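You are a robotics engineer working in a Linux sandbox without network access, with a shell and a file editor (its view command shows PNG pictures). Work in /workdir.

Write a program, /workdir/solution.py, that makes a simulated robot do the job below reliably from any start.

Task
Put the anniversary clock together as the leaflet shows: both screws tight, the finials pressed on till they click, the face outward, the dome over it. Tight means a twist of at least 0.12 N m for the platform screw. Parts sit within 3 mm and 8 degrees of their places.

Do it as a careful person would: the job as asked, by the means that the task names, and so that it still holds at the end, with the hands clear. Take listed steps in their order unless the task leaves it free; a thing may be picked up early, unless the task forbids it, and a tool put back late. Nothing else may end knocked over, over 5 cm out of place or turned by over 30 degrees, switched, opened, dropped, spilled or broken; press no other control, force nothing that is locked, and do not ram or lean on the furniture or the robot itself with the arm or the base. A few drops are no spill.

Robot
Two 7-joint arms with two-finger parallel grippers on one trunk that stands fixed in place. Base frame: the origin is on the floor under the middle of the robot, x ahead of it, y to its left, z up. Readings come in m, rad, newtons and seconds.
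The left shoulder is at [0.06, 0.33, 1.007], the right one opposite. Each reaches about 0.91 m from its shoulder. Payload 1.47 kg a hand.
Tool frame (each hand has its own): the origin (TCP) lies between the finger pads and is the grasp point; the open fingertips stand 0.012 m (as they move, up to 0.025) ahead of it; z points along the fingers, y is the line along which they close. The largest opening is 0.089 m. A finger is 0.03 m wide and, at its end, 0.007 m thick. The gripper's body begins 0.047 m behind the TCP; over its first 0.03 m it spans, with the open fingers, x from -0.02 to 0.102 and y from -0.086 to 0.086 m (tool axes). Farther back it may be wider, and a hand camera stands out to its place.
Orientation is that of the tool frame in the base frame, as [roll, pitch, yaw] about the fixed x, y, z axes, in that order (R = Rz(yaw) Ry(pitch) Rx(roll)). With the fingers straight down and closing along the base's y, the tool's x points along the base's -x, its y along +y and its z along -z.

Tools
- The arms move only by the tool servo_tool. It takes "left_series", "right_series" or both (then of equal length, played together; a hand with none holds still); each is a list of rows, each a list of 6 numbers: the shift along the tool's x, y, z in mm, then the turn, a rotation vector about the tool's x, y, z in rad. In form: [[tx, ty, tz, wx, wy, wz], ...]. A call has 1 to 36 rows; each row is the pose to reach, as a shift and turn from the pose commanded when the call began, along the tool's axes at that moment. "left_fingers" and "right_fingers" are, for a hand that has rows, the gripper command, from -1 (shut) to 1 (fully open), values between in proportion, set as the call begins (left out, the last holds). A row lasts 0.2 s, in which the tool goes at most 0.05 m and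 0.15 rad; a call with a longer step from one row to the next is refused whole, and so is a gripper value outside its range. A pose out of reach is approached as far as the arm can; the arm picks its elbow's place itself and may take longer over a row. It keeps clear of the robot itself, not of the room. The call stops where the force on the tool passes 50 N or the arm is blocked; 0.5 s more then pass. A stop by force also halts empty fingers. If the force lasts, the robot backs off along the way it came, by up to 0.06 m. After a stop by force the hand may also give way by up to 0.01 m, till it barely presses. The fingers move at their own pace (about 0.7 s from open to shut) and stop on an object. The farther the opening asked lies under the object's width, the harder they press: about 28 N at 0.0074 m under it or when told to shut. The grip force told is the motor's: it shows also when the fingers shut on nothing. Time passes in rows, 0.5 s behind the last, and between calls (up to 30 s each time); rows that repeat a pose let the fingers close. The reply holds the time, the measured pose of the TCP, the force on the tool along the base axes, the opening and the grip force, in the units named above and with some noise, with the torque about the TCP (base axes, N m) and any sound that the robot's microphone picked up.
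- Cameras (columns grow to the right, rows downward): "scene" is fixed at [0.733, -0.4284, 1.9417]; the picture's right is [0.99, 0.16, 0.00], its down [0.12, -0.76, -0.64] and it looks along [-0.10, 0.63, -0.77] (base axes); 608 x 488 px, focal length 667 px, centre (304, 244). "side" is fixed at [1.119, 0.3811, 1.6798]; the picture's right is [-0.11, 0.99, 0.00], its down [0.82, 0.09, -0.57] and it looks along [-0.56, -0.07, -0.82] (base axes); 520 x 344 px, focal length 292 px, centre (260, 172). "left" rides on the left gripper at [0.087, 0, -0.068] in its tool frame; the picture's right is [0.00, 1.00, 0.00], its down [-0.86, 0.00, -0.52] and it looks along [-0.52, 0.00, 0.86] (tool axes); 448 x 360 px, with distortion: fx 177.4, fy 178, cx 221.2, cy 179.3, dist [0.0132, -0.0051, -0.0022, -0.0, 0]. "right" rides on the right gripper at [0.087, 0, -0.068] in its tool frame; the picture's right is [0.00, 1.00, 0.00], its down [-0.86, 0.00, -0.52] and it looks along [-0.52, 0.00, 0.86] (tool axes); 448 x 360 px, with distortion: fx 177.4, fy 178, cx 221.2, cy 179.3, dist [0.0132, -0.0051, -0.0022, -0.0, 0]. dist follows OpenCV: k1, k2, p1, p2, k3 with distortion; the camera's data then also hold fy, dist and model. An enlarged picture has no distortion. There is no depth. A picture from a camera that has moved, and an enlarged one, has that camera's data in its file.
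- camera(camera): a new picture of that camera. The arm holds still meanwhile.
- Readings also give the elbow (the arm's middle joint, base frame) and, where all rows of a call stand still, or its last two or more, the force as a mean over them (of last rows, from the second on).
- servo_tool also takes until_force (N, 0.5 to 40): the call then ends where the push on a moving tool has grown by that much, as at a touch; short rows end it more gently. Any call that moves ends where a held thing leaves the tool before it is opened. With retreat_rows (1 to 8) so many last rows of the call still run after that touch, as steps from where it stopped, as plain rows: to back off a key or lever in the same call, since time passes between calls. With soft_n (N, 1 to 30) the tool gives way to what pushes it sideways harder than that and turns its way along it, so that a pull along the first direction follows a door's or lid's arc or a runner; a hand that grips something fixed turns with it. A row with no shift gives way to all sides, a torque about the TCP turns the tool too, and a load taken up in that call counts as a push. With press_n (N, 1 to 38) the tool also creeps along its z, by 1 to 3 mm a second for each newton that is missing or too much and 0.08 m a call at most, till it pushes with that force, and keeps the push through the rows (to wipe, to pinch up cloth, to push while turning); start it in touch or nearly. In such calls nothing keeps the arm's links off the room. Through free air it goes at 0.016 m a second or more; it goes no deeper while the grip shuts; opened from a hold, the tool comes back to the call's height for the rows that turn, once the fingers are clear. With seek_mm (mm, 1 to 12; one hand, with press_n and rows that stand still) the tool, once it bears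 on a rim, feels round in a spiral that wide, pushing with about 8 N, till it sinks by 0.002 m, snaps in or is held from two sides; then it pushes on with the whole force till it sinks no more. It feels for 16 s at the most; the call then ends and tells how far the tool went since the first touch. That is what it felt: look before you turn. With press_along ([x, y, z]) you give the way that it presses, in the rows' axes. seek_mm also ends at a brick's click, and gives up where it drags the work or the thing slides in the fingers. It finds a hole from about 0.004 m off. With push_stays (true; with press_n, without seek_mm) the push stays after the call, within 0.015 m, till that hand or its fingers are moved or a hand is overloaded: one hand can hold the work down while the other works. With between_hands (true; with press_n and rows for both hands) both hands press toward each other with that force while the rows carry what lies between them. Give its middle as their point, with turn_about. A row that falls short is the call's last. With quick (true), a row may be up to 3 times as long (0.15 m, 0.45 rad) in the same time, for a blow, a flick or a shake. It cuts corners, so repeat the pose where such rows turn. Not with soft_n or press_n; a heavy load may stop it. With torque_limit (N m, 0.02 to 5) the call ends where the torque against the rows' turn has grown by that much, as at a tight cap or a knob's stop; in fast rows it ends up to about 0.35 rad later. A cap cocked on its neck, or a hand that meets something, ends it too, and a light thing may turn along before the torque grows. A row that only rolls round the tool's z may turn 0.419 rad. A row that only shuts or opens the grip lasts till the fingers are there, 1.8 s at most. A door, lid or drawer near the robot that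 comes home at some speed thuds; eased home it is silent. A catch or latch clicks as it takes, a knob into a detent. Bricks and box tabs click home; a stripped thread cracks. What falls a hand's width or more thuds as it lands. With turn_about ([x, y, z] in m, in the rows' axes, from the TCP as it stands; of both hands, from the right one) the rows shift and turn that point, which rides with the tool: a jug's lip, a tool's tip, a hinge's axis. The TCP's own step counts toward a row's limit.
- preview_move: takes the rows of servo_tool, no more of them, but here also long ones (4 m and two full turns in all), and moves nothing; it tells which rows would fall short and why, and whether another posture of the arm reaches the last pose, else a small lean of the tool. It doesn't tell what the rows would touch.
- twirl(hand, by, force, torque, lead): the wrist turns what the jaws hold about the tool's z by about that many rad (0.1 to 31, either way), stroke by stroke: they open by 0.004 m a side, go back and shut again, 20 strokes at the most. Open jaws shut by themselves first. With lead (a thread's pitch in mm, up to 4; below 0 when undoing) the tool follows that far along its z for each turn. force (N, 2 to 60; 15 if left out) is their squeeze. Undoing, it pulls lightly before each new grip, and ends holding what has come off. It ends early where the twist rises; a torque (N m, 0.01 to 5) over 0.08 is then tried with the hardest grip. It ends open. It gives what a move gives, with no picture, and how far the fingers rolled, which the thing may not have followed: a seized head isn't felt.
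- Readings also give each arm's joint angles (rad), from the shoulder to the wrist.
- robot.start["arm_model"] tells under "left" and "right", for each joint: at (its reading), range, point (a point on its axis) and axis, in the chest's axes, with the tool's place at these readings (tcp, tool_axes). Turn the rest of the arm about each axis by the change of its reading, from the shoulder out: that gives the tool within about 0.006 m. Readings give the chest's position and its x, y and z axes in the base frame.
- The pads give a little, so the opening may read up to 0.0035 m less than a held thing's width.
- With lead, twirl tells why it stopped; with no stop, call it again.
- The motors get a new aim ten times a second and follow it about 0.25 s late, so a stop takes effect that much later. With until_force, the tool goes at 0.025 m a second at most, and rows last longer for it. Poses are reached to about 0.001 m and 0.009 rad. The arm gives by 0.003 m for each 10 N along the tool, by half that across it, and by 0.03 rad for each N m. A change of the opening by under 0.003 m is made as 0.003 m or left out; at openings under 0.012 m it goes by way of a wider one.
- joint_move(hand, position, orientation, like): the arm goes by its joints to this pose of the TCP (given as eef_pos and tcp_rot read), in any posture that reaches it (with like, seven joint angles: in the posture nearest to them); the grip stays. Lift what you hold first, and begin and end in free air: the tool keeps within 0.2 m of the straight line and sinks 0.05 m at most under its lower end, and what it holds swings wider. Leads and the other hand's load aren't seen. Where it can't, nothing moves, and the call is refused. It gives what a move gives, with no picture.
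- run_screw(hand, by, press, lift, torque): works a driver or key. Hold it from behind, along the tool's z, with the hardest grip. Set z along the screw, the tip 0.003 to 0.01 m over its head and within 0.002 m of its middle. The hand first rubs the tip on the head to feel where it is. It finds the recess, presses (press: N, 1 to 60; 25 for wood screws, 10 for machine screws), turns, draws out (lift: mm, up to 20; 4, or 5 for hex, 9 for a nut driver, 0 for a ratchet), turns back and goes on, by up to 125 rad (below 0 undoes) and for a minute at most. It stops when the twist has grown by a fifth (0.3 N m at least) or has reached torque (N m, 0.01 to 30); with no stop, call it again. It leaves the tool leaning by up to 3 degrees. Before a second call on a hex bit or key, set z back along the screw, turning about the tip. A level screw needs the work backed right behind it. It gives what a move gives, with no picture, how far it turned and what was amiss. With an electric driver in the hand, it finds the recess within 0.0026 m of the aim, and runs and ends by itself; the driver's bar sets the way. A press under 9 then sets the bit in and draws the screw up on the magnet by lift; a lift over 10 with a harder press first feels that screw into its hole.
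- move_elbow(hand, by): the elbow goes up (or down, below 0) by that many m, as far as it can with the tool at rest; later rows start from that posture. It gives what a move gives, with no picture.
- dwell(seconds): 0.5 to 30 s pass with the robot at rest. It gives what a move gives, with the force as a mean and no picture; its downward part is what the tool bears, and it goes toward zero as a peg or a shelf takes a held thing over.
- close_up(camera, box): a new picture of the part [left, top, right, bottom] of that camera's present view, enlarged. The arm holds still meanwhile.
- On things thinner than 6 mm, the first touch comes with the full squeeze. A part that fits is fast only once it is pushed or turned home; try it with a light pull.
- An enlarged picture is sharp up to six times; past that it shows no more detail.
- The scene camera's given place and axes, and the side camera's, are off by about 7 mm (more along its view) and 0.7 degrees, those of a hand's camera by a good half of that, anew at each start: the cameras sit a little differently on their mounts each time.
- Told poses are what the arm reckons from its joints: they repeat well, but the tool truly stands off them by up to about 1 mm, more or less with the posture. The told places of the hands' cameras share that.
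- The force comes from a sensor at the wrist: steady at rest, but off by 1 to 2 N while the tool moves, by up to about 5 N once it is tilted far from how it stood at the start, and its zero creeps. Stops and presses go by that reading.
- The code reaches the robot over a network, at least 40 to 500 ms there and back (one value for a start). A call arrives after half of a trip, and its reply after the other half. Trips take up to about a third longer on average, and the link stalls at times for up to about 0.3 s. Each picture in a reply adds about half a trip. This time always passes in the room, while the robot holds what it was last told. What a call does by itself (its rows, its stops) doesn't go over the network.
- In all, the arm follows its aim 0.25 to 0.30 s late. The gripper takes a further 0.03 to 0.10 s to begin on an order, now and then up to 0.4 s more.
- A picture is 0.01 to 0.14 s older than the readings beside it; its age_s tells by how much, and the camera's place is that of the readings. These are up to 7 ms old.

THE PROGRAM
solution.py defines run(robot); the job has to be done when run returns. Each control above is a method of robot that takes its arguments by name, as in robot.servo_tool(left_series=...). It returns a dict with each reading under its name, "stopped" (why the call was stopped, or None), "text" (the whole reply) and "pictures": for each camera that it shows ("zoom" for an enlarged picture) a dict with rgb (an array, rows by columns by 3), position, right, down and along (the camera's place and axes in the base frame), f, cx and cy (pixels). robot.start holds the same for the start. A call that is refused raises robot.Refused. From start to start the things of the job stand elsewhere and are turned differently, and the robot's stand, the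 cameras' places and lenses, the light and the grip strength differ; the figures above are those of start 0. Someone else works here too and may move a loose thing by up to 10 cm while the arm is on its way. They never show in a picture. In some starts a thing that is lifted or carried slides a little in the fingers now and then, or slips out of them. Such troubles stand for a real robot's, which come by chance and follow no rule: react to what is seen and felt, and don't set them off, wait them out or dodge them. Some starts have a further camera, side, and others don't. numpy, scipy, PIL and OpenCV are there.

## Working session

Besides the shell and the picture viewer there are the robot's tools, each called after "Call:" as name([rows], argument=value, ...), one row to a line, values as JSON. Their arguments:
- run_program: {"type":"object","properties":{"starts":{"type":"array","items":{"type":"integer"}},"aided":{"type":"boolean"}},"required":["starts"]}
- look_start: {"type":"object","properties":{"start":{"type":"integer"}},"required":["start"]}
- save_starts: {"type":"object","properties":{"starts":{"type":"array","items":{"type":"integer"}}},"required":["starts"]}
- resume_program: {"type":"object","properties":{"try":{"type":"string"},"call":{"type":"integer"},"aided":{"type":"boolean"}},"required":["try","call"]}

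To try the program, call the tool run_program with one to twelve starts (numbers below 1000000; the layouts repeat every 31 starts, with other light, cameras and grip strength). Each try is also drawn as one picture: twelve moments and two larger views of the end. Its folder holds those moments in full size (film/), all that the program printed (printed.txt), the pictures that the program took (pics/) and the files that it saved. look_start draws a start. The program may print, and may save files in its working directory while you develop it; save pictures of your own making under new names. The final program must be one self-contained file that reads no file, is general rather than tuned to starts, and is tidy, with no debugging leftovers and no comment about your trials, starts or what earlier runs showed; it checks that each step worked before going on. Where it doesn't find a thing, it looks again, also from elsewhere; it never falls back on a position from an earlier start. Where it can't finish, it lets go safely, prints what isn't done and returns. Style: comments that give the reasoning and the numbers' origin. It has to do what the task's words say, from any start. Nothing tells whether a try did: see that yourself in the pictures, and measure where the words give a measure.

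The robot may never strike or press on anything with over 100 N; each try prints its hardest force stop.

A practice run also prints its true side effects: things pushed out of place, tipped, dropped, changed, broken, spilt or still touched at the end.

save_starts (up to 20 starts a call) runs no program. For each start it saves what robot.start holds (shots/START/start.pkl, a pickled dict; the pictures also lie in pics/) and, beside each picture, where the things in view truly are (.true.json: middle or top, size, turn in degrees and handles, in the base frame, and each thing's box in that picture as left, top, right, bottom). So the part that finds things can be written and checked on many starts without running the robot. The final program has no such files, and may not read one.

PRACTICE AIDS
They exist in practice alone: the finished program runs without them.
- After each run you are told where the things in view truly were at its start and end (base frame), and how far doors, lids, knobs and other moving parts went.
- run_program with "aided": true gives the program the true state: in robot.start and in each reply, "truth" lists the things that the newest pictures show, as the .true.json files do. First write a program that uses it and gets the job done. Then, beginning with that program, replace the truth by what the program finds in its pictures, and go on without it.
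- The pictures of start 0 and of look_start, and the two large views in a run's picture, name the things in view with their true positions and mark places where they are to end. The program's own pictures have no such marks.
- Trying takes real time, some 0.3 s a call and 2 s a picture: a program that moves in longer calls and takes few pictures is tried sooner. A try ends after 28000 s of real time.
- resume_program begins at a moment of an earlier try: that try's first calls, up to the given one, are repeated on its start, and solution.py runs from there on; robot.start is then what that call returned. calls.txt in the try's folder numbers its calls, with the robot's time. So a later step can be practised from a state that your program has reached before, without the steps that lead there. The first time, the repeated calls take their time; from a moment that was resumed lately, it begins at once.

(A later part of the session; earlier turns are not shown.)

```bash
cd /workdir; cat src/i_job.py
```

```text
# ---------------------------------------------------------------- the job

TIGHT = 0.19    # N m; well over the 0.12 asked for, but short of the 0.3 at which the whole clock turns along


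class Seat:
    """Where a part goes on its host, and how far above that place it meets its socket, pin or rod (mm)."""

    def __init__(self, name, host, place, entry, clear=None):
        self.kind, self.host, self.offset = KINDS[name], host, shift(*np.array(place) * MM)
        self.entry, self.clear = entry * MM, (clear or entry) * MM    # from clear up it can move sideways
        self.release = SHANK * MM - 0.6 * MM if name == "screw" else 0.0    # a screw is let go before it is in
        self.catch = 1.6 * MM if name == "finial" else 0.0    # a finial stays that high till it is pressed home
        self.thing, self.snug, self.tight = None, False, False


def leaflet_steps():
    platform = PLINTH + PILLAR_HEIGHT
    return [Seat("pendulum", "base", (0, 0, PLINTH), 7),
            *[Seat("weight", "pendulum", (x * ARM_PIN, y * ARM_PIN, ARM_TOP), 13.3)
              for x, y in ((1, 1), (-1, -1), (1, -1), (-1, 1))],
            *[Seat("pillar", "base", (s * ROD, 0, PLINTH), ROD_TOP - PLINTH) for s in SIDES],
            Seat("platform", "base", (0, 0, platform), ROD_TOP - platform),
            *[Seat("screw", "base", (s * ROD, 0, platform + PLATFORM_THICK - SHANK), SHANK) for s in SIDES],
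            Seat("movement", "platform", (0, 0, PLATFORM_THICK), 8.3),
            *[Seat("finial", "movement", (s * 17, 2, CASE_TOP), 6.5) for s in SIDES],
            Seat("face", "movement", (0, -13, 3), 18.3),
            Seat("dome", "base", (0, 0, LEDGE), PLINTH - LEDGE, 150)]


def laid_level(thing):
    """The same pose for a round part, spun so that its y axis is level: pads then close level on it too."""
    T = thing.pose
    if thing.kind.round and abs(T[2, 2]) < 0.9995:
        return frame(T[:3, 3], T[:3, 2], UP)
    return T


def grounded(solid, pose):
    """A part's attitude as a rest: with its middle over the origin, and just clear of height zero."""
    return shift(*-apply(pose, solid.middle)[:2], MM - apply(pose, solid.points)[:, 2].min()) @ pose


def topples(pose):
    """Ways to stand a platform that has fallen over on an end or an edge, so that it tips onto its flat underside."""
    along = unit(pose[:3, 0] * [1, 1, 0])
    swings = [0.45 * along] + [by * np.cross(UP, along) for by in (1.85, 2.0, 2.15)]
    for T in (grounded(PLATFORM, turn(*s * by) @ pose) for by in swings for s in SIDES):
        if T[2, 2] > 0.2:    # it falls away from its pins, and is to land in the middle of its spot
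            yield shift(*0.65 * apply(T, PLATFORM.middle)[2] * unit(T[:3, 2] * [1, 1, 0])) @ T, 1 - 2 * T[2, 2]


class Planner(Scout):
    def __init__(self, robot):
        super().__init__(robot)
        self.seats = leaflet_steps()
        self.screws = [seat for seat in self.seats if seat.kind.name == "screw"]
        self.cradle = None    # how the screwdriver lay on its board
        self.detours = 0      # since a part was last fitted; each makes the next one less welcome
        self.latest = None    # the plan being carried out

    def host(self, seat):
        return next((other.thing for other in self.seats if other.kind.name == seat.host), self.base)

    def goal(self, seat):
        return self.host(seat).pose @ seat.offset

    def takes(self, arm, thing, grips, skew=0.0):
        """With a skew, the fingers come wider open and turned by that much, and swing the part round as they close."""
        about, poses = shift(*thing.middle), laid_level(thing) @ thing.kind.symmetry
        poses = np.concatenate([about @ turn(z=yaw) @ inv(about) @ poses for yaw in {skew, -skew}])
        spare = OPEN_BY + 1.4 * min(thing.solid.radius, 0.025) * np.sin(skew)
        return Stances(arm, self.room(arm, [thing]), grips, poses, 0.04, spare, 10 * skew)

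    def puts(self, arm, things, seat):
        # From low down the camera sees neither pin nor hole.
        grips = [g for g in seat.kind.grips if not g.point[0] and g.camera_high and (seat.kind.name != "screw" or g.axial)]
        turns = spins(2) if seat.kind.name == "movement" else seat.kind.symmetry
        poses, costs = raised(self.goal(seat), seat.release) @ turns, 0.0
        if seat.kind.name == "movement":
            # It fits either way round; but with its front turned right away, the wrist can't bring the face round to it.
            for face in self.loose(KINDS["face"]):
                away = unit((poses[0, :3, 3] - self.nearer_arm(face.middle).shoulder) * [1, 1, 0])
                costs = np.where(-poses[:, :3, 1] @ away > 0.7, np.inf, 0)
        costs = costs + np.array([[4 * max(-g.pose[2, 0] - 0.4, 0)] for g in grips])
        return Stances(arm, self.room(arm, things), grips, poses, seat.clear + 0.025, LET_GO_BY, costs)

    def spots(self, thing, arms, away_from):
        """Free, flat places on the table where these arms work at ease, and their costs."""
        world = self.world
        radius = max(lengths(apply(rest, thing.solid.points)[:, :2]).max() for rest in thing.kind.rests)
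        # Clear of the walls, and no nearer to the table's edge than the boards are: a round part may roll.
        grid = np.array(list(itertools.product(np.arange(radius - 0.6, 0.6 - radius, 0.01),
                                               np.arange(radius - 0.13, 0.25, 0.01), [0])))
        places, rim = apply(world.centre, grid), ConvexHull(world.top).equations
        places[:, 2] = world.ground(places)
        points = Room(world, [thing]).fine
        room = cKDTree(points[:, :2]).query(places[:, :2])[0] - radius
        tall = cKDTree(points[points[:, 2] > world.table + 0.05, :2]).query(places[:, :2])[0] - radius
        cost = (10 * np.maximum(0.04 - room, 0) + 8 * np.maximum(0.11 - tall, 0) + 5 * np.maximum(-0.06 - grid[:, 1], 0)
                + 10 * np.maximum(np.abs(grid[:, 0]) - 0.4, 0) + 0.5 * lengths(places - thing.middle))
        cost[(room < 0.006) | ((places[:, :2] @ rim[:, :2].T + rim[:, 2]).max(1) > -radius - 0.02)] = np.inf
        for arm in arms:
            cost += 12 * np.maximum(lengths((places - arm.shoulder)[:, :2]) - 0.62 - 2 * radius, 0)
        for other in away_from:    # and off the side from which a hand comes to it
            near = other.middle + np.outer([0, 0.06, 0.12], unit(self.nearer_arm(other.middle).shoulder - other.middle))
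            apart = lengths((places[:, None] - near)[..., :2]).min(1)
            cost += 15 * np.maximum(0.06 + 2 * radius + 0.8 * other.solid.radius - apart, 0)
        if away_from:
            cost[lengths((places - thing.middle)[:, :2]) < 0.05] = np.inf
        chosen = []
        for i in np.argsort(cost):
            if len(chosen) < 6 and np.isfinite(cost[i]) and all(norm(places[i] - places[k]) > 0.035 for k in chosen):
                chosen.append(i)
        return places[chosen], cost[chosen]

    @staticmethod
    def handier_rests(thing):
        """The ways to set a part down that are no worse than its present one, and their costs."""
        kind, now = thing.kind, thing.kind.nearest_rest(thing.pose)
        rests = [(rest, 2.5 * k) for k, rest in enumerate(kind.rests[:now + 1])]
        # The fingers are 31 mm wide, so a small part that is turned far over hangs clear of the table and is let go there.
        if kind.name == "weight" and now:
            rests += [(raised(kind.rests[0], height * MM), height / 8) for height in (5, 8)]
        return rests

    def layings(self, arm, thing, grips, rests, fitter, away_from=(), onward=()):
        """The stances for setting a part down on a free spot, in one of these rests; onward are those at its seats."""
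        kind, options = thing.kind, [(thing.pose, np.inf, 0)]
        for place, cost in zip(*self.spots(thing, {arm, fitter}, away_from)):
            to_fitter = unit((fitter.shoulder - place) * [1, 1, 0])
            for (rest, more), yaw, flip in itertools.product(rests, ROUND, spins(2) if kind.round else kind.symmetry):
                pose = shift(*place) @ yaw @ rest @ flip
                # A part that leans or lies is easiest to stand up if its top is toward the shoulder.
                askew = norm(pose[:2, 2]) - pose[:3, 2] @ to_fitter
                unchanged = angle(pose[:3, 2], thing.pose[:3, 2]) < 0.4 and norm(place - thing.middle) < 0.07
                options.append((pose, cost + 4 * unchanged, more + 0.6 * askew))
        (poses, costs, awkward), room = map(np.array, zip(*options)), self.room(arm, [thing])
        # One that is left lying had better be able to go straight on to a seat from there.
        lying, ways = (poses[:, 2, 2] < 0.5) & bool(onward), []
        alike = kind.symmetry[np.abs(kind.symmetry[:, 1, 1]) > 0.999] if kind.round else kind.symmetry
        for taker, like in itertools.product(self.arms if lying.any() else (), alike):
            seats = [puts for puts in onward if puts.arm is taker]
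            takes = Stances(taker, room, seats[0].grips, poses @ like, 0.04, OPEN_BY, np.where(lying, 0, np.inf))
            ways += [(takes, g, takes.grips[g].cost + min(puts.best(g)[0] for puts in seats))
                     for g in np.flatnonzero(np.isfinite(takes.bound + np.min([puts.bound for puts in seats], axis=0)))]
        awkward, costs = awkward + 2 * lying, costs + lying * self.detours
        hoped = np.where(lying, np.min([awkward] + [takes.rough[g] + rest for takes, g, rest in ways], axis=0), awkward)

        @functools.cache
        def let_down(k):
            best = awkward[k]
            for takes, g, rest in ways if lying[k] else ():
                if takes.rough[g, k] + rest < best:
                    best = min(best, takes.cost(g, k, best - rest) + rest)
            return best - hoped[k]

        return Stances(arm, room, grips, poses, 0.03, grips[0].let_go_by, costs + hoped, let_down)

    def staging_plan(self, arm, thing, fitter, away_from=(), onward=()):
        """Set the part down in a handier rest, or at least at a handier place."""
        kind, plan = thing.kind, Plan()
        if thing.solid is SCREW and thing.pose[2, 2] < -0.9 and not away_from:
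            plan = best_plan(thing, self.takes(arm, thing, BY_SHANK))
            plan.passes_to = best_plan(thing, self.layings(self.other(arm), thing, BY_FLANGE, self.handier_rests(thing)[:2], fitter))
            plan.cost += plan.passes_to.cost / 4    # there is no other way, so it need not be handy
            if plan.cost < 6:
                return plan
        puts = self.layings(arm, thing, kind.grips, self.handier_rests(thing), fitter, away_from, onward)
        swings = abs(thing.pose[2, 2]) < 0.99 if kind.round else kind.name != "platform"    # that one is too long
        for skew in (0, 0.3, 0.55):
            if plan.cost > puts.bound.min() + 10 * skew + 2 and (not skew or swings):
                plan = cheapest([plan, best_plan(thing, self.takes(arm, thing, kind.grips, skew), puts)])
        if plan.cost > 12 and thing.solid.radius < 0.06:
            plan = cheapest([plan, self.rough_plan(arm, thing, fitter, away_from)])
        return cheapest([Plan(), plan])

    def rough_plan(self, arm, thing, fitter, away_from):
        """Get hold of a part anyhow, and bring it into the open."""
        floors, rests = set(self.world.ground(apply(thing.pose, thing.solid.points))), [(grounded(thing.solid, thing.pose), 3)]
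        choice = [thing.solid.middle], ROUND, (0, 0.25, 0.5)
        if thing.solid is PLATFORM:
            choice = [thing.solid.middle + [x, 0, 0] for x in (0, -0.036, 0.036)], spins(2), (0, 0.3, 0.55, 0.8, 0.95, 1.1)
            rests += list(topples(thing.pose)) if thing.kind.nearest_rest(thing.pose) else []
        grips = [grip for floor in floors for grip in rough_grips(thing, floor, *choice)]
        if not grips:
            return Plan()
        return best_plan(thing, Stances(arm, self.room(arm, [thing]), grips, thing.pose[None], 0.04, OPEN_BY),
                         self.layings(arm, thing, grips, rests, fitter, away_from))

    def plan(self, arms, things, seats):
        """The next carry. Of like parts the most awkward goes first, while it still has the choice of seats.

        It goes straight to a seat if that is nearly as easy as the seat allows; else it is set down for a better grip.
        """
        puts = {(arm, seat): self.puts(arm, things, seat) for arm in self.arms for seat in seats}
        ideal, plans = cheapest(best_plan(None, put) for put in puts.values()), []
        for thing in things:
            takes = {arm: self.takes(arm, thing, puts[arm, seats[0]].grips) for arm in arms}
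            plan = cheapest(best_plan(thing, takes[arm], puts[arm, seat], seat=seat) for arm in arms for seat in seats)
            if ideal.arm and plan.cost > ideal.cost + 2 + self.detours:
                detour = cheapest(self.staging_plan(arm, thing, ideal.arm, (), list(puts.values())) for arm in arms)
                detour.cost += ideal.cost + 1
                plan = detour if detour.cost + self.detours < plan.cost else plan
            plans.append(plan)
        plan = max(plans, key=lambda plan: plan.cost if plan.arm else 0)
        self.note("plan", seats[0].kind.name, ideal.arm and ideal.arm.name, ideal.cost, plan.arm and plan.arm.name, plan.cost,
                  "direct" if plan.seat else "staged", plan.grip and to_row(inv(plan.grip.pose)) * 1000)
        return plan

    def aside_plan(self, arms, thing, wanted):
        """Out of the way of the wanted part above all, and of the clock and the other loose parts."""
        others = [other for other in self.world.parts if not other.host and other is not thing]
        return cheapest(self.staging_plan(arm, thing, arm, [wanted] + others) for arm in arms)

    def hindrance(self, thing, planning, cost):
        """A loose neighbour that, put aside, makes a plan much cheaper; alone if possible, else as the first of several."""
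        parts = self.world.parts
        near = sorted((other for other in parts if not other.host and other not in (self.base, thing)),
                      key=lambda other: norm((other.middle - thing.middle)[:2]) - 1.8 * other.solid.radius)[:3]
        asides = [plan for other in near for plan in [self.aside_plan(self.arms, other, thing)] if plan.arm]
        for gone, aside in itertools.product(([], [plan.thing for plan in asides]), asides):
            self.world.parts = [other for other in parts if other not in gone + [aside.thing]]
            self.world.parts.append(part(aside.thing.kind.name, aside.put))
            freed = planning(self.arms, [thing]).cost
            self.world.parts = parts
            self.note("without", aside.thing.kind.name, len(gone), cost, freed)
            if freed < cost - 3:
                return aside.thing
        return None

    def driver_plan(self, arms, driver):
        """How to take the driver and give it a stroke on each screw that is still to be tightened; with one hand if it can."""
< truncated lines 234-500 >
...ess_n=8, seek_mm=2, press_along=[float(v) for v in -arm.pose[2, :3]])
            self.note("sought", why, (arm.pose[:3, 3] - tool(0)[:3, 3]) * 1000, arm.reading("force"))
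        # Farther aside than the seek goes, it has slid down beside its pin.
        return self.short_by(arm, tool) < well_on and norm((arm.pose - tool(0))[:2, 3]) < 3 * MM

    def swirl(self, arm, seat, tool, unloaded):
        """The platform has to meet both rods at once. Under a light push it is led round and turned to and fro."""
        seated = max(seat.entry / 2, self.short_by(arm, tool) - 0.85 * seat.entry)
        for radius in (0.6, 1.0, 1.4, 1.0):
            middle = raised(tool(0) @ arm.held[1], self.short_by(arm, tool))
            poses = [shift(*radius * MM * level(way)) @ middle @ turn(z=0.014 * radius * np.sin(2.5 * way)) @ inv(arm.held[1])
                     for way in np.linspace(0, 4 * np.pi, 24)]
            arm.play(poses, press_n=max(unloaded + 3, 1), press_along=[float(v) for v in -arm.pose[2, :3]])
            self.note("swirled", radius, (arm.pose[:3, 3] - tool(0)[:3, 3]) * 1000, arm.reading("force"), unloaded)
            if self.short_by(arm, tool) < seated:
                return True
        return False

    def press_home(self, seat):
        """Press on the finial's point with the end of a finger, harder and harder, till it clicks."""
        point = np.array([0, 0, FINIAL.high[2]])
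        grips = [Grip(shift(*point) @ turn(y=np.pi + lean) @ shift(0, s * FINGER_END, -fingertip(0)), point, 0, 8 * abs(lean))
                 for lean in (0, 0.1, -0.1, 0.2, -0.2) for s in SIDES]
        plan = cheapest(best_plan(None, Stances(arm, self.room(arm, [seat.thing]), grips, self.goal(seat) @ ROUND, 0.012, 0))
                        for arm in self.arms)
        if not plan.arm:
            raise Trouble("no hand reaches the finial")
        arm, spin = plan.arm, inv(self.goal(seat)) @ plan.put

        def tool(height):
            return raised(self.goal(seat) @ spin @ plan.grip.pose, height)

        self.travel(arm, tool(0.02), tool(0.012), opening=0)
        self.measure_host(arm, seat)
        self.move(arm, tool(0.012), tool(0.008), step=0.004)
        self.link.sounds = ""
        arm.go(tool(-0.003), step=MM, until_force=2)
        self.note("touched", plan.cost, (arm.pose[:3, 3] - tool(0)[:3, 3]) * 1000, arm.reading("force"), arm.opening)
        # Under load the arm gives sideways too, which would cock the finial on its pin; so each step steers back.
        end, pushed = apply(inv(plan.grip.pose), point), np.zeros(3)
        first = apply(arm.pose, end)
        for k in range(1, 30):
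            drift = apply(arm.pose, end) - first
            if self.link.clicked or arm.reading("force")[2] > 43 or norm(drift) > 4 * MM:
                break
            step = np.r_[pushed[:2] / (k + 1) - drift[:2], -0.7 * MM]
            arm.nudge(step)
            pushed += step
            self.note("pressed", pushed * 1000, (apply(arm.pose, end) - first) * 1000, arm.reading("force"))
        arm.nudge(0.002 * UP - pushed)
        self.move(arm, raised(arm.aim, 0.025), step=0.008)
        seat.snug = self.link.clicked
        self.confirm(arm, seat)

    def confirm(self, arm, seat):
        """See that the part has come to sit in its place; if not, it counts as loose again."""
        thing, views = seat.thing, []
        for prior in (belief([0.001, 0.001, 0.001, 0.02, 0.02, 0.03]), FREE, FREE):
            views.append(self.look(arm, thing.middle, thing.solid.radius, views) if views
                         else self.snap(arm, thing.middle, thing.solid.radius + 0.008))
            pose, share = self.refit(thing, views, prior, 2 * MM)
            off, tilt = norm(apply(pose, thing.solid.middle) - thing.middle), angle(pose[:3, 2], thing.pose[:3, 2])
            self.note("confirm", thing, pose, views[-1:], share, to_row(inv(thing.pose) @ pose) * 1000)
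            if thing.solid is DOME:    # its height hardly shows from above, but was felt
                off = norm((pose - thing.pose)[:2, 3])
            if share > 0.4 and off < 2.2 * MM and (tilt < 0.06 or thing.solid is WEIGHT) and (
                    thing.solid is not PLATFORM or all(self.sight_mark(arm, screw) is not None for screw in self.screws)):
                return
        thing.pose, thing.host, seat.thing = pose, None, None
        if share < 0.4:
            raise Trouble(f"the {seat.kind.name} has not stayed in its place")

    # ------------------------------------------------------------ the screws

    def stand(self, arm, seat, tool):
        """Stand the screw in the mouth of its rod; it goes in by a millimetre or so, and must then be turned."""
        touched = arm.go(tool(-0.001), step=0.8 * MM, until_force=3)
        self.note("stood", bool(touched), (arm.pose[:3, 3] - tool(0)[:3, 3]) * 1000, arm.reading("force"))
        return touched and self.short_by(arm, tool) < SHANK * MM + 1.2 * MM

    def run_down(self, seat):
        """Turn the screw with the fingertips till its flange meets the platform."""
        top, along = apply(self.goal(seat), [0, 0, SHANK * MM]), self.goal(seat)[:3, 0]
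        arm, T = min(((arm, frame(top, -UP, s * along)) for arm in self.arms for s in SIDES),
                     key=lambda pair: pair[0].strain(raised(pair[1], 0.04), 1) + norm(pair[0].pose[:3, 3] - top))

        def tool(height, opening):
            return raised(T, height + fingertip(opening))

        # The head's straight flank is only 2 mm high, so the tips first feel for the platform beside it.
        self.travel(arm, tool(0.03, 0.018), tool(0.012, 0.018), opening=0.018)
        self.move(arm, tool(0.004, 0.018), step=0.004)
        why = arm.go(tool(-0.003, 0.018), step=0.8 * MM, until_force=2)
        floor = (arm.pose[:3, 3] - tool(0, arm.opening)[:3, 3])[2]
        self.note("platform at", bool(why), floor * 1000, arm.opening, arm.reading("force"))
        self.move(arm, tool(floor + 0.01, 0.009), tool(floor + 0.0034, 0.009), step=0.004)
        arm.grip(0)
        self.note("head", arm.opening, (arm.pose[:3, 3] - tool(floor, arm.opening)[:3, 3]) * 1000, arm.reading("force"))
        if abs(arm.opening - 0.009) > 1.5 * MM:
            seat.thing.host = seat.thing = None
            raise Trouble("the screw does not stand in its hole")
        # Tips that are too low ride up on the flange, but too high ones slip over the head; so each turn starts low.
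        for turns, height in enumerate(np.maximum(2.9 - 0.8 * np.arange(8), 0.2) * MM):
            arm.grip(0.015)
            self.move(arm, shift(*(tool(floor + height, 0.009) - arm.aim)[:3, 3]) @ arm.aim)
            why = arm.use("twirl", hand=arm.name, by=2 * np.pi, lead=0.8, force=20, torque=0.05)
            self.note("twirled", why, arm.opening, (arm.pose[:3, 3] - tool(floor, 0.009)[:3, 3]) * 1000, arm.twist(arm.pose))
            seat.snug = "twist" in (why or "") and turns > 1    # it takes about four; an early stop is only a snag
            if seat.snug:
                break
        arm.grip(0.018)
        self.move(arm, raised(arm.aim, 0.01), raised(arm.aim, 0.04), step=0.015)

    def tighten(self):
        plan = self.take(self.loose(KINDS["screwdriver"]), lambda arms, things: self.driver_plan(arms, things[0]))
        loose = [seat for seat in self.screws if not seat.tight]
        for seat, start in zip(loose, plan.poses[-len(loose):]):
            self.drive(plan.arm, seat, start)
        self.put_back(plan.arm)

    def stowed(self):
        home = self.world.boards[1].pose @ self.cradle
        return any(norm(driver.middle - apply(home, driver.solid.middle)) < 0.015
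                   and angle(driver.pose[:3, 2], home[:3, 2]) < 0.25 for driver in self.loose(KINDS["screwdriver"]))

    def stow(self):
        plan = self.take(self.loose(KINDS["screwdriver"]), lambda arms, things: self.stowing_plan(arms, things[0]))
        self.set_down(plan.arm, plan.put)

    @staticmethod
    def load_on_tip(arm):
        """Force and torque at the driver's tip in the tool's axes, in which the sensor's bias stays the same."""
        force, torque = (arm.reading(key) @ arm.pose[:3, :3] for key in ("force", "ft_torque"))
        return np.r_[force, torque - np.cross(arm.held[1][:3, 3], force)]

    def feel_length(self, arm, seat, tool):
        """One camera doesn't tell how far the tip stands out; a touch on the platform beside the screw does."""
        beside = shift(*0.35 * (self.base.pose - self.goal(seat))[:2, 3]) @ tool((SHANK * MM - SCREW.high[2]))
        self.move(arm, raised(beside, 0.016), raised(beside, 0.007), step=0.008)
        unloaded = arm.reading("force")[2]
        if not arm.go(raised(beside, -0.007), step=MM, until_force=2):
            raise Trouble("the driver's tip does not meet the platform")
        arm.play([arm.aim] * 6, press_n=max(unloaded + 3, 1), press_along=[float(v) for v in -arm.pose[2, :3]])
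        longer = (arm.pose - beside)[2, 3]
        self.note("length", longer * 1000, arm.reading("force"), unloaded)
        arm.held = arm.held[0], arm.held[1] @ shift(z=-longer)
        self.move(arm, raised(arm.aim, 0.016), step=0.006)

    def drive(self, arm, seat, start):
        spin = inv(raised(self.goal(seat), 0.006)) @ start

        def tool(height):
            return raised(self.goal(seat) @ spin @ inv(arm.held[1]), SCREW.high[2] + height)

        self.travel(arm, tool(0.03), tool(0.012))
        self.sight_blade(arm)
        self.measure_host(arm, seat)
        self.feel_length(arm, seat, tool)
        for _ in range(10):    # one stroke will do, unless the fingers have left the screw a turn or two short
            for _ in range(2):
                self.move(arm, tool(0.012))
                self.sight_blade(arm)
            self.aim_at(arm, [seat])
            self.line_up(arm, tool(0.003))
            self.link.call("dwell", seconds=1)
            zero = self.load_on_tip(arm)
            arm.go(tool(-0.006), step=MM, until_force=3)
            seat.tight = self.stroke(arm, apply(self.goal(seat), [0, 0, SCREW.high[2]]), zero)
            self.move(arm, raised(arm.aim, 0.006), raised(arm.aim, 0.016), step=0.004)
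            if seat.tight:
                return
        raise Trouble("the screw does not get tight")

    def stroke(self, arm, head, zero):
        """Press the tip on the head and turn. Within a quarter turn its wings drop in; then the twist must rise."""
        tip, axis = arm.held[1][:3, 3], arm.held[1][:3, 2]
        unloaded, steps, twist, turned = (arm.pose[:3, :3] @ zero[:3])[2], [], 0.0, 0.0

        def bear(press, step=0.0, aside=0.0):
            """Under load the arm gives sideways, which would swing the driver between the pads; so each step steers back."""
            steps.append(aside - 0.8 * (apply(arm.pose, tip) - head) * [1, 1, 0])
            row = np.r_[steps[-1] @ arm.pose[:3, :3] / MM, -step * axis]
            arm.use("servo_tool", **{f"{arm.name}_series": [(row * k / 3).tolist() for k in (1, 2, 3)]},
                    press_n=max(unloaded + press, 1), press_along=(-axis).tolist(), turn_about=tip.tolist(), push_stays=True)
            self.note("stroke", (apply(arm.pose, tip) - head) * 1000, self.load_on_tip(arm)[:3] - zero[:3], (self.load_on_tip(arm) - zero)[3:] @ axis)

        def on_head():
            off = apply(arm.pose, tip) - head
            return norm(off[:2]) < 3.5 * MM and off[2] > -6 * MM

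        for press in (3, 6, 9):
            if on_head():
                bear(press)
        while twist < TIGHT and on_head() and turned < (Strokes.STEPS - 0.5) * 2 * np.pi / len(ROUND):
            step = 0.13 if twist < 0.12 else 0.07
            bear(9, step)
            twist, turned = (self.load_on_tip(arm) - zero)[3:] @ axis, turned + step
        # The steering is undone along with the load, or the tip would drag the clock aside as it comes out.
        tight, steered = twist >= TIGHT and on_head(), sum(steps)
        for press in (6, 3, 1):
            bear(press, aside=-steered / 4)
        return tight


class Job(Fitter):
    TRIES = 9    # for each step; a part may need three carries even when nothing goes wrong

    def undone(self):
        """What is still to do, in the leaflet's order: (words, action)."""
        for name, like in itertools.groupby(self.seats, lambda seat: seat.kind.name):
            like = list(like)
            free = [seat for seat in like if not seat.thing]
            for number, seat in enumerate(like, 1):
                if seat.thing and not seat.snug and name == "screw":
                    yield f"run down screw {number}", functools.partial(self.run_down, seat)
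                if seat.thing and not seat.snug and name == "finial":
                    yield f"press finial {number} home", functools.partial(self.press_home, seat)
            if free:
                yield f"fit the {name} ({len(free)} to go)", functools.partial(self.bring, free)
            if name == "screw" and not all(screw.tight for screw in self.screws):
                yield "tighten the screws", self.tighten
        if self.cradle is not None and not self.stowed():
            yield "put the screwdriver back", self.stow

    def work(self):
        """After any trouble the hands are freed and the table is surveyed anew; if it goes on, from other sides."""
        tries, troubles = collections.Counter(), 0
        for words, action in iter(lambda: next(self.undone(), None), None):
            tries[words] += 1
            if tries[words] > self.TRIES:
                return
            self.note("step", words)
            self.latest = None
            try:
                if not self.world:
                    self.glance()
                if any(arm.held for arm in self.arms):
                    raise Trouble("a hand is not free")
                if not self.surveyed:
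                    self.survey(afresh=troubles > 1)
                    self.surveyed = True
                action()
                troubles = 0
            except Trouble as trouble:
                print(f"While trying to {words}: {trouble}.")
                troubles, self.surveyed = troubles + 1, False
                if isinstance(trouble, Stuck) and self.latest:    # next time, rather with another lean of the hand
                    for grip in self.latest.thing.kind.grips:
                        grip.cost += 0.7 * (angle(grip.pose[:3, 2], self.latest.grip.pose[:3, 2]) < 0.1)
                if self.world:
                    self.free_hands()

    def finish(self):
        if self.world:
            self.free_hands()
            for arm in self.arms:
                with contextlib.suppress(Trouble):
                    self.park(arm)
        left = [words for words, _ in self.undone()]
        print("Not done: " + "; ".join(left) + "." if left else "The clock is put together.")


def run(robot):
    job = Job(robot)
    try:
        job.work()
    finally:
        job.finish()
```

```bash
cd /workdir; export OMP_NUM_THREADS=1 OPENBLAS_NUM_THREADS=1; (time python dev/t8.py 0 2) > /tmp/t8.out 2>&1; tail -60 /tmp/t8.out | cut -c1-160
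```

```text
0: platfo l5.8(t8>0 h0 [394. 879.]) meet [620. 280. 880.] [-0.4  0.8  0.5] 0.3 FLIP screw l5.0(t180>0 h0 [622. 405.]) scre l3.0 drv l3.0 fini l3.9  49s
2: meet [740.  40. 880.] [-0.4 -0.8  0.4] -0.1 FLIP screw r4.6(t180>0 h0 [573. -18.]) meet [ 680. -120.  880.] [-0.   0.7  0.7] -0.8 drv l2.9 meet [ 680. -120. 

real	1m43.477s
user	1m43.345s
sys	0m0.108s
```

```bash
cd /workdir; sed -n 232,502p src/i_job.py
```

```text
    def driver_plan(self, arms, driver):
        """How to take the driver and give it a stroke on each screw that is still to be tightened; with one hand if it can."""
        def strokes(arm, grips):
            return [Strokes(arm, self.room(arm, [driver]), grips, raised(self.goal(seat), 0.006) @ ROUND, 0.026, 0)
                    for seat in self.screws if not seat.tight]

        # With the camera on the handle's side, the handle would hide the blade.
        grips, plans = [g for g in driver.kind.grips if g.camera_high and g.pose[2, 0] < 0], []
        for arm in arms:
            passing = best_plan(driver, self.takes(arm, driver, BY_NECK))
            passing.passes_to = best_plan(driver, *strokes(self.other(arm), FROM_BEHIND))
            passing.cost += passing.passes_to.cost + 1
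            plans += [passing, best_plan(driver, self.takes(arm, driver, grips), *strokes(arm, grips))]
        plan = cheapest([Plan()] + plans)
        self.note("plan driver", plan.arm and plan.arm.name, plan.cost, plan.passes_to and plan.passes_to.cost, plan.grip and to_row(inv(plan.grip.pose)) * 1000)
        return plan

    def sweep_plan(self, thing):
        """A straight push with the shut fingers that brings a hemmed-in part into the open: arm, first and last pose."""
        world, best, (boxes, corners) = self.world, (np.inf, None), hand_shape(0.0)
        points, others = apply(thing.pose, thing.solid.cloud), cKDTree(Room(world, [thing]).fine)
        floor, rooms = world.ground(points).min(), {arm: self.room(arm, [thing]) for arm in self.arms}
        for arm, way in itertools.product(self.arms, ROUND[:, :3, 0]):
            # It must stay on its level, and not be driven into anything.
            passed, across = [points + s * way for s in (0.005, 0.01, 0.02, 0.03, 0.04)], np.cross(UP, way)
            free = [others.query(moved)[0].min() for moved in passed]
            if np.diff([others.query(points)[0].min()] + free)[:2].min() < -MM or (world.ground(passed) != floor).any():
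                continue
            for spin, lean, aside, height in itertools.product(spins(4), (0, 0.3, 0.6), (0, 4, -4, 8, -8), (2, 5)):
                z = np.sin(lean) * unit((thing.middle - arm.shoulder) * [1, 1, 0]) - np.cos(lean) * UP
                T = frame(thing.middle + aside * MM * across, z, way) @ spin @ shift(z=-fingertip(0))
                T = raised(T, floor + height * MM - apply(T, corners)[:, 2].min())
                path = [shift(*s * way) @ T for s in np.arange(-thing.solid.radius - 0.02, 0.021, 0.008)]
                path = [raised(path[0], 0.04), raised(path[0], 0.02)] + path
                cost = (arm.strain(np.array(path)).max() + 2 * lean + abs(aside) / 8 + height / 8
                        + tightness(min(free[2:]), 0.02, 0.003))
                if cost < best[0] and box_gaps(points, T, boxes[:1], 1)[0] < -2 * MM:
                    cost += tightness(min(min(rooms[arm].gap(P, boxes, corners)) for P in path), 4 * MM, MM)
                    best = min(best, (cost, (arm, path[2], path[-1])), key=lambda pair: pair[0])
        self.note("sweep", best[0])
        return best[1]

    def stowing_plan(self, arms, driver):
        grips, home = driver.kind.grips, self.world.boards[1].pose @ self.cradle
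        return cheapest(best_plan(driver, self.takes(arm, driver, grips),
                                  Stances(arm, self.room(arm, [driver]), grips, home @ ROUND, 0.03, LET_GO_BY))
                        for arm in arms)


class Fitter(Planner):
    HARD = 7    # a plan's cost from which it has several tight spots

    def take(self, things, planning, clearings=2):
        """Choose a part and a grip, look closely, choose the grip again by what was seen, and pick the part up."""
        if not things:
            raise Trouble("the part is nowhere to be seen")
        first = planning(self.arms, things)
        thing = first.thing or things[0]
        views = self.examine(first.arm or self.nearer_arm(thing.middle), thing)
        if thing.solid is SCREWDRIVER and self.cradle is None:
            self.cradle = inv(self.world.boards[1].pose) @ thing.pose
        plan = planning([first.arm], [thing]) if first.arm else first
        if plan.cost > first.cost + 1 or not plan.arm:
            plan = planning(self.arms, [thing])
        other = clearings and plan.cost > self.HARD and self.hindrance(thing, planning, plan.cost)
        if other:
            aside = self.take([other], lambda arms, _: self.aside_plan(arms, other, thing), 0)
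            self.set_down(aside.arm, aside.put)
            return self.take([thing], planning, clearings - 1)
        if not plan.arm:
            if thing.solid.radius < 0.02:
                self.sweep_out(thing)
            raise Trouble(f"no hand can take the {thing.kind.name} as it lay")
        self.latest = plan
        self.pick(plan, views)
        return self.hand_over(plan.arm).plan if plan.passes_to else plan

    def sweep_out(self, thing):
        sweep = self.sweep_plan(thing)
        if sweep:
            arm, first, last = sweep
            self.travel(arm, raised(first, 0.04), raised(first, 0.02), opening=0)
            thing.share, why = 0.0, arm.go(first, last, step=3 * MM, until_force=4)
            self.note("swept", why, (arm.pose - last)[:3, 3] * 1000)
            self.move(arm, raised(arm.aim, 0.04), step=0.015)

    def lay_aside(self, arm):
        """Set a held part down on any free spot: in one of its rests if the arm can, else just as it hangs."""
        (thing, held), grip = arm.held, arm.plan.grip
        thing.pose = arm.pose @ held
        rests = [(rest, k) for k, rest in enumerate(thing.kind.rests)] + [(grounded(thing.solid, thing.pose), 6)]
        plan = best_plan(thing, self.layings(arm, thing, [Grip(inv(held), grip.point, grip.width, 0)], rests, arm))
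        if plan.arm:
            self.set_down(arm, plan.put, look=False)

    def free_hands(self):
        """After a trouble: put down what a hand still holds, and get the fingers up and away from the work."""
        self.world.doubt()
        for remedy in (self.feel_hold, lambda arm: self.put_back(arm, look=False), self.lay_aside, self.lay_aside):
            for arm in self.arms:
                with contextlib.suppress(Trouble):
                    if arm.held:
                        remedy(arm)
        for arm in self.arms:
            with contextlib.suppress(Trouble):
                if not arm.held and (arm.aim[2, 3] < self.world.table + 0.22 or self.other(arm).held):
                    arm.grip(arm.opening + OPEN_BY)
                    arm.go(backed(arm.aim, 0.04), step=0.01, until_force=12)

    def bring(self, seats):
        """One carry: to one of these like seats, or to a place for a better grip."""
        if len(self.loose(seats[0].kind)) < len(seats) and self.search_seats(seats):
            return
        if seats[0].kind.name in ("platform", "movement"):    # these hide the rods once they are in the hand
            self.sight_rods()
        plan = self.take(self.loose(seats[0].kind), lambda arms, things: self.plan(arms, things, seats))
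        if plan.seat:
            self.insert(plan.arm, plan.seat)
            self.detours = 0
        else:
            self.set_down(plan.arm, plan.put)
            self.detours += 1

    def search_seats(self, seats):
        """A part that is missing from the table may have dropped onto its place. Returns whether one sits there well."""
        for seat in seats:
            goal, views = self.goal(seat), []
            thing = part(seat.kind.name, goal)
            for _ in range(2):
                views.append(self.look(self.nearer_arm(thing.middle), thing.middle, thing.solid.radius + 0.004, views))
            thing.pose, share = max((self.refit(thing, views, FREE, 2 * MM, raised(goal, lift))
                                     for lift in np.arange(0, min(seat.entry, 0.012) + 0.003, 0.003)), key=lambda fitted: fitted[1])
            self.note("on seat", thing, thing.pose, views, share, to_row(inv(goal) @ thing.pose) * 1000)
            if share > 0.55 and all(norm(other.middle - thing.middle) > 0.005 for other in self.loose(seat.kind)):
                self.world.parts.append(thing)
                off = (thing.pose - goal)[:3, 3]
                if (norm(off[:2]) < 1.2 * MM and angle(thing.pose[:3, 2], UP) < 0.1
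                        and off[2] < (SHANK + 0.3 if seat in self.screws else 2) * MM):
                    thing.pose, thing.host, seat.thing = goal, self.host(seat), thing
                    return True
        return False

    def glimpse(self, arm, point, radius):
        view = self.snap(arm, point, radius)
        view.hidden_by += [(thing.solid, view.tool @ pose) for thing, pose in filter(None, [arm.held])]
        return view

    def measure_host(self, arm, seat):
        """Fit what this seat is on in the held part's own view, so that the camera's errors cancel."""
        base, host = self.base, self.host(seat)
        if host.solid in (BASE, PENDULUM):    # from higher seats the base is hidden
            # Only its rods tell how the round base is turned, and the pillars hide them.
            bare = not any(other.thing for other in self.seats if other.kind.name == "pillar")
            self.follow(arm, base, [0, 0, 0.035], 0.085, [0.002, 0.002, 2e-4, 1e-3, 1e-3, 0.02 if bare else 5e-4])
        if host is not base:
            doubt = [6e-4, 6e-4, 2e-4, 0.003, 0.003, 0.06] if host.solid is PENDULUM else [0.001, 0.001, 2e-4, 0.003, 0.003, 0.02]
            self.follow(arm, host, host.solid.middle * [1, 1, 0.7], host.solid.radius * 0.85, doubt)

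    def follow(self, arm, thing, place, radius, doubt):
        view = self.glimpse(arm, apply(thing.pose, place), radius)
        pose, share = self.refit(thing, [view], belief(doubt), 2.5 * MM)
        self.note("host", thing, pose, [view], share, to_row(inv(thing.pose) @ pose) * 1000)
        if share < 0.27:
            raise Trouble(f"the {thing.kind.name} is not where it was")
        carrier = thing if thing.solid is PENDULUM else self.base    # all else sits on pins, with hardly any play
        self.world.shift_with_load(carrier, pose @ inv(thing.pose) @ carrier.pose)

    def sight_mark(self, arm, seat):
        """By how much a seat's pin, its rod's end or the screw in that is off its believed place; None if it doesn't show."""
        solid, guess = FINIAL_PIN if seat.kind.name == "finial" else SCREW if seat.snug else ROD_END, self.goal(seat)
        view = self.glimpse(arm, apply(guess, solid.middle), 0.015)
        prior = belief([0.002, 0.002, 1e-5, 1e-4, 1e-4, 1e-4])
        pose, share = max((fit(solid, shift(x, y) @ guess, [view], prior, reach=1.5 * MM)
                           for x in (0, -0.002, 0.002) for y in (0, -0.002, 0.002)), key=lambda fitted: fitted[1])
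        # The flatter the view, the more an error in the height passes for one along the line of sight.
        off, sight = (pose - guess)[:3, 3], unit(view.pose[:3, 3] - guess[:3, 3])
        off -= sight * [1, 1, 0] * (off @ sight) / (1 + 14 * sight[2] ** 2)
        self.note("mark", Thing(solid, guess), pose, [view], share, off * 1000, sight[2])
        return off if share > 0.5 else None

    def aim_at(self, arm, seats):
        """Correct the clock's place by a close look at one rod or pin, and its turn too by a look at both rods."""
        offs = [self.sight_mark(arm, seat) for seat in seats]
        if any(off is None for off in offs):
            raise Trouble(f"the {seats[0].kind.name}'s place is not where it was")
        across = (self.goal(seats[-1]) - self.goal(seats[0]))[:3, 3]
        yaw = np.cross(across, offs[-1] - offs[0])[2] / (2 * ROD * MM) ** 2
        self.world.shift_with_load(self.base, shift(*np.mean(offs, axis=0)) @ self.base.pose @ turn(z=yaw))

    def sight_rods(self):
        """With an empty hand right over the clock, both rods show between the fingers."""
        top = apply(self.base.pose, [0, 0, ROD_TOP * MM + 0.04])
        arm, T = min(((arm, frame(top, -UP, s * self.base.pose[:3, 0])) for arm in self.arms for s in SIDES),
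                     key=lambda pair: pair[0].strain(pair[1], 1) + norm(pair[0].pose[:3, 3] - top))
        self.travel(arm, T, opening=FULL_OPENING)
        self.measure_host(arm, self.screws[0])
        self.aim_at(arm, self.screws)

    def line_up(self, arm, goal):
        """Come straight down to a pose. The joints stick by up to 0.7 mm, but hardly sideways after such a move."""
        thing, pose = arm.held
        ends = apply(pose, [(s * ROD * MM * (thing.solid is PLATFORM), 0, 0) for s in SIDES])
        for patience in (0.25, 0.3, 0.35, 0.45, 0.6):
            self.move(arm, raised(goal, 0.008), goal, step=0.008)
            off = apply(arm.pose, ends) - apply(goal, ends)
            self.note("line up", off[0] * 1000)
            if lengths(off[:, :2]).max() < patience * MM:
                break

    def insert(self, arm, seat):
        thing, name, spin = arm.held[0], seat.kind.name, inv(raised(self.goal(seat), seat.release)) @ arm.plan.put

        def tool(height):
            return shift(*nudge[:2], height) @ self.goal(seat) @ spin @ inv(arm.held[1])

        nudge = np.zeros(3)
        self.travel(arm, tool(seat.clear + 0.025), tool(seat.clear + 0.012))
        self.link.sounds = ""
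        if name == "dome":    # lower down, it hides the base
            self.in_hand(arm)
            self.measure_host(arm, seat)
            self.line_up(arm, tool(seat.clear + 0.003))
            self.move(arm, tool(seat.entry + 0.012), step=5 * MM, until_force=5)
        # Holes and pins have about 0.6 mm of play; after two misses, places that far aside are tried all round.
        for nudge in [nudge, nudge] + [0.7 * MM * level(k * np.pi / 3) for k in (0, 3, 1, 4, 2, 5)]:
            self.in_hand(arm)
            if name != "dome":
                self.measure_host(arm, seat)
            if name in ("screw", "finial"):
                self.aim_at(arm, [seat])
            self.line_up(arm, tool(seat.entry + 0.003))
            self.feel_hold(arm)
            if (self.stand if name == "screw" else self.lower)(arm, seat, tool):
                break
            self.move(arm, raised(arm.aim, seat.entry + 0.012 - self.short_by(arm, tool)), step=0.008)
        else:
            self.move(arm, tool(seat.clear + 0.025), step=0.015)
            raise Trouble(f"the {name} does not go onto its place")
        self.let_go(arm)
        thing.pose, thing.host, seat.thing = self.goal(seat) @ spin, self.host(seat), thing
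        seat.snug = name == "finial" and self.link.clicked
        if name != "screw":
            self.confirm(arm, seat)

    @staticmethod
    def short_by(arm, tool):
        return arm.pose[2, 3] - tool(0)[2, 3]

    def lower(self, arm, seat, tool):
        """Down onto the seat: gently, then firmly enough for a chamfer to guide the part, then feeling round.

        A part that is well on its pin or in its socket counts as put on: let go, it finds its own way down,
        while lifting it again would pull out what it is stuck on.
        """
        well_on, touched, unloaded = max(seat.entry - 0.004, 1.5 * MM) + seat.catch, False, arm.reading("force")[2]
        for force in (4, 9):
            poses = [arm.aim]
            for height, step in ((seat.entry - 0.004, 1.2 * MM), (0.002, 5 * MM), (-0.004 - 0.0003 * force, MM)):
                if height < self.short_by(arm, tool) - MM:
                    poses += between(poses[-1], tool(height), step)
            touched = bool(arm.play(poses[1:], until_force=force)) or touched
            self.note("lowered", touched, (arm.pose[:3, 3] - tool(0)[:3, 3]) * 1000, arm.reading("force"))
            # After a touch the arm gives way a little, so a seated part reads up to 1.5 mm high.
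            if self.short_by(arm, tool) < min(well_on, 2.2 * MM + seat.catch):
                return touched
            if seat.kind.name == "platform":    # a firm push on one end would only tilt it between the pads
                return self.swirl(arm, seat, tool, unloaded)
        if self.short_by(arm, tool) > well_on:
            why = arm.play([arm.aim] * 2, press_n=8, seek_mm=2, press_along=[float(v) for v in -arm.pose[2, :3]])
            self.note("sought", why, (arm.pose[:3, 3] - tool(0)[:3, 3]) * 1000, arm.reading("force"))
        # Farther aside than the seek goes, it has slid down beside its pin.
```

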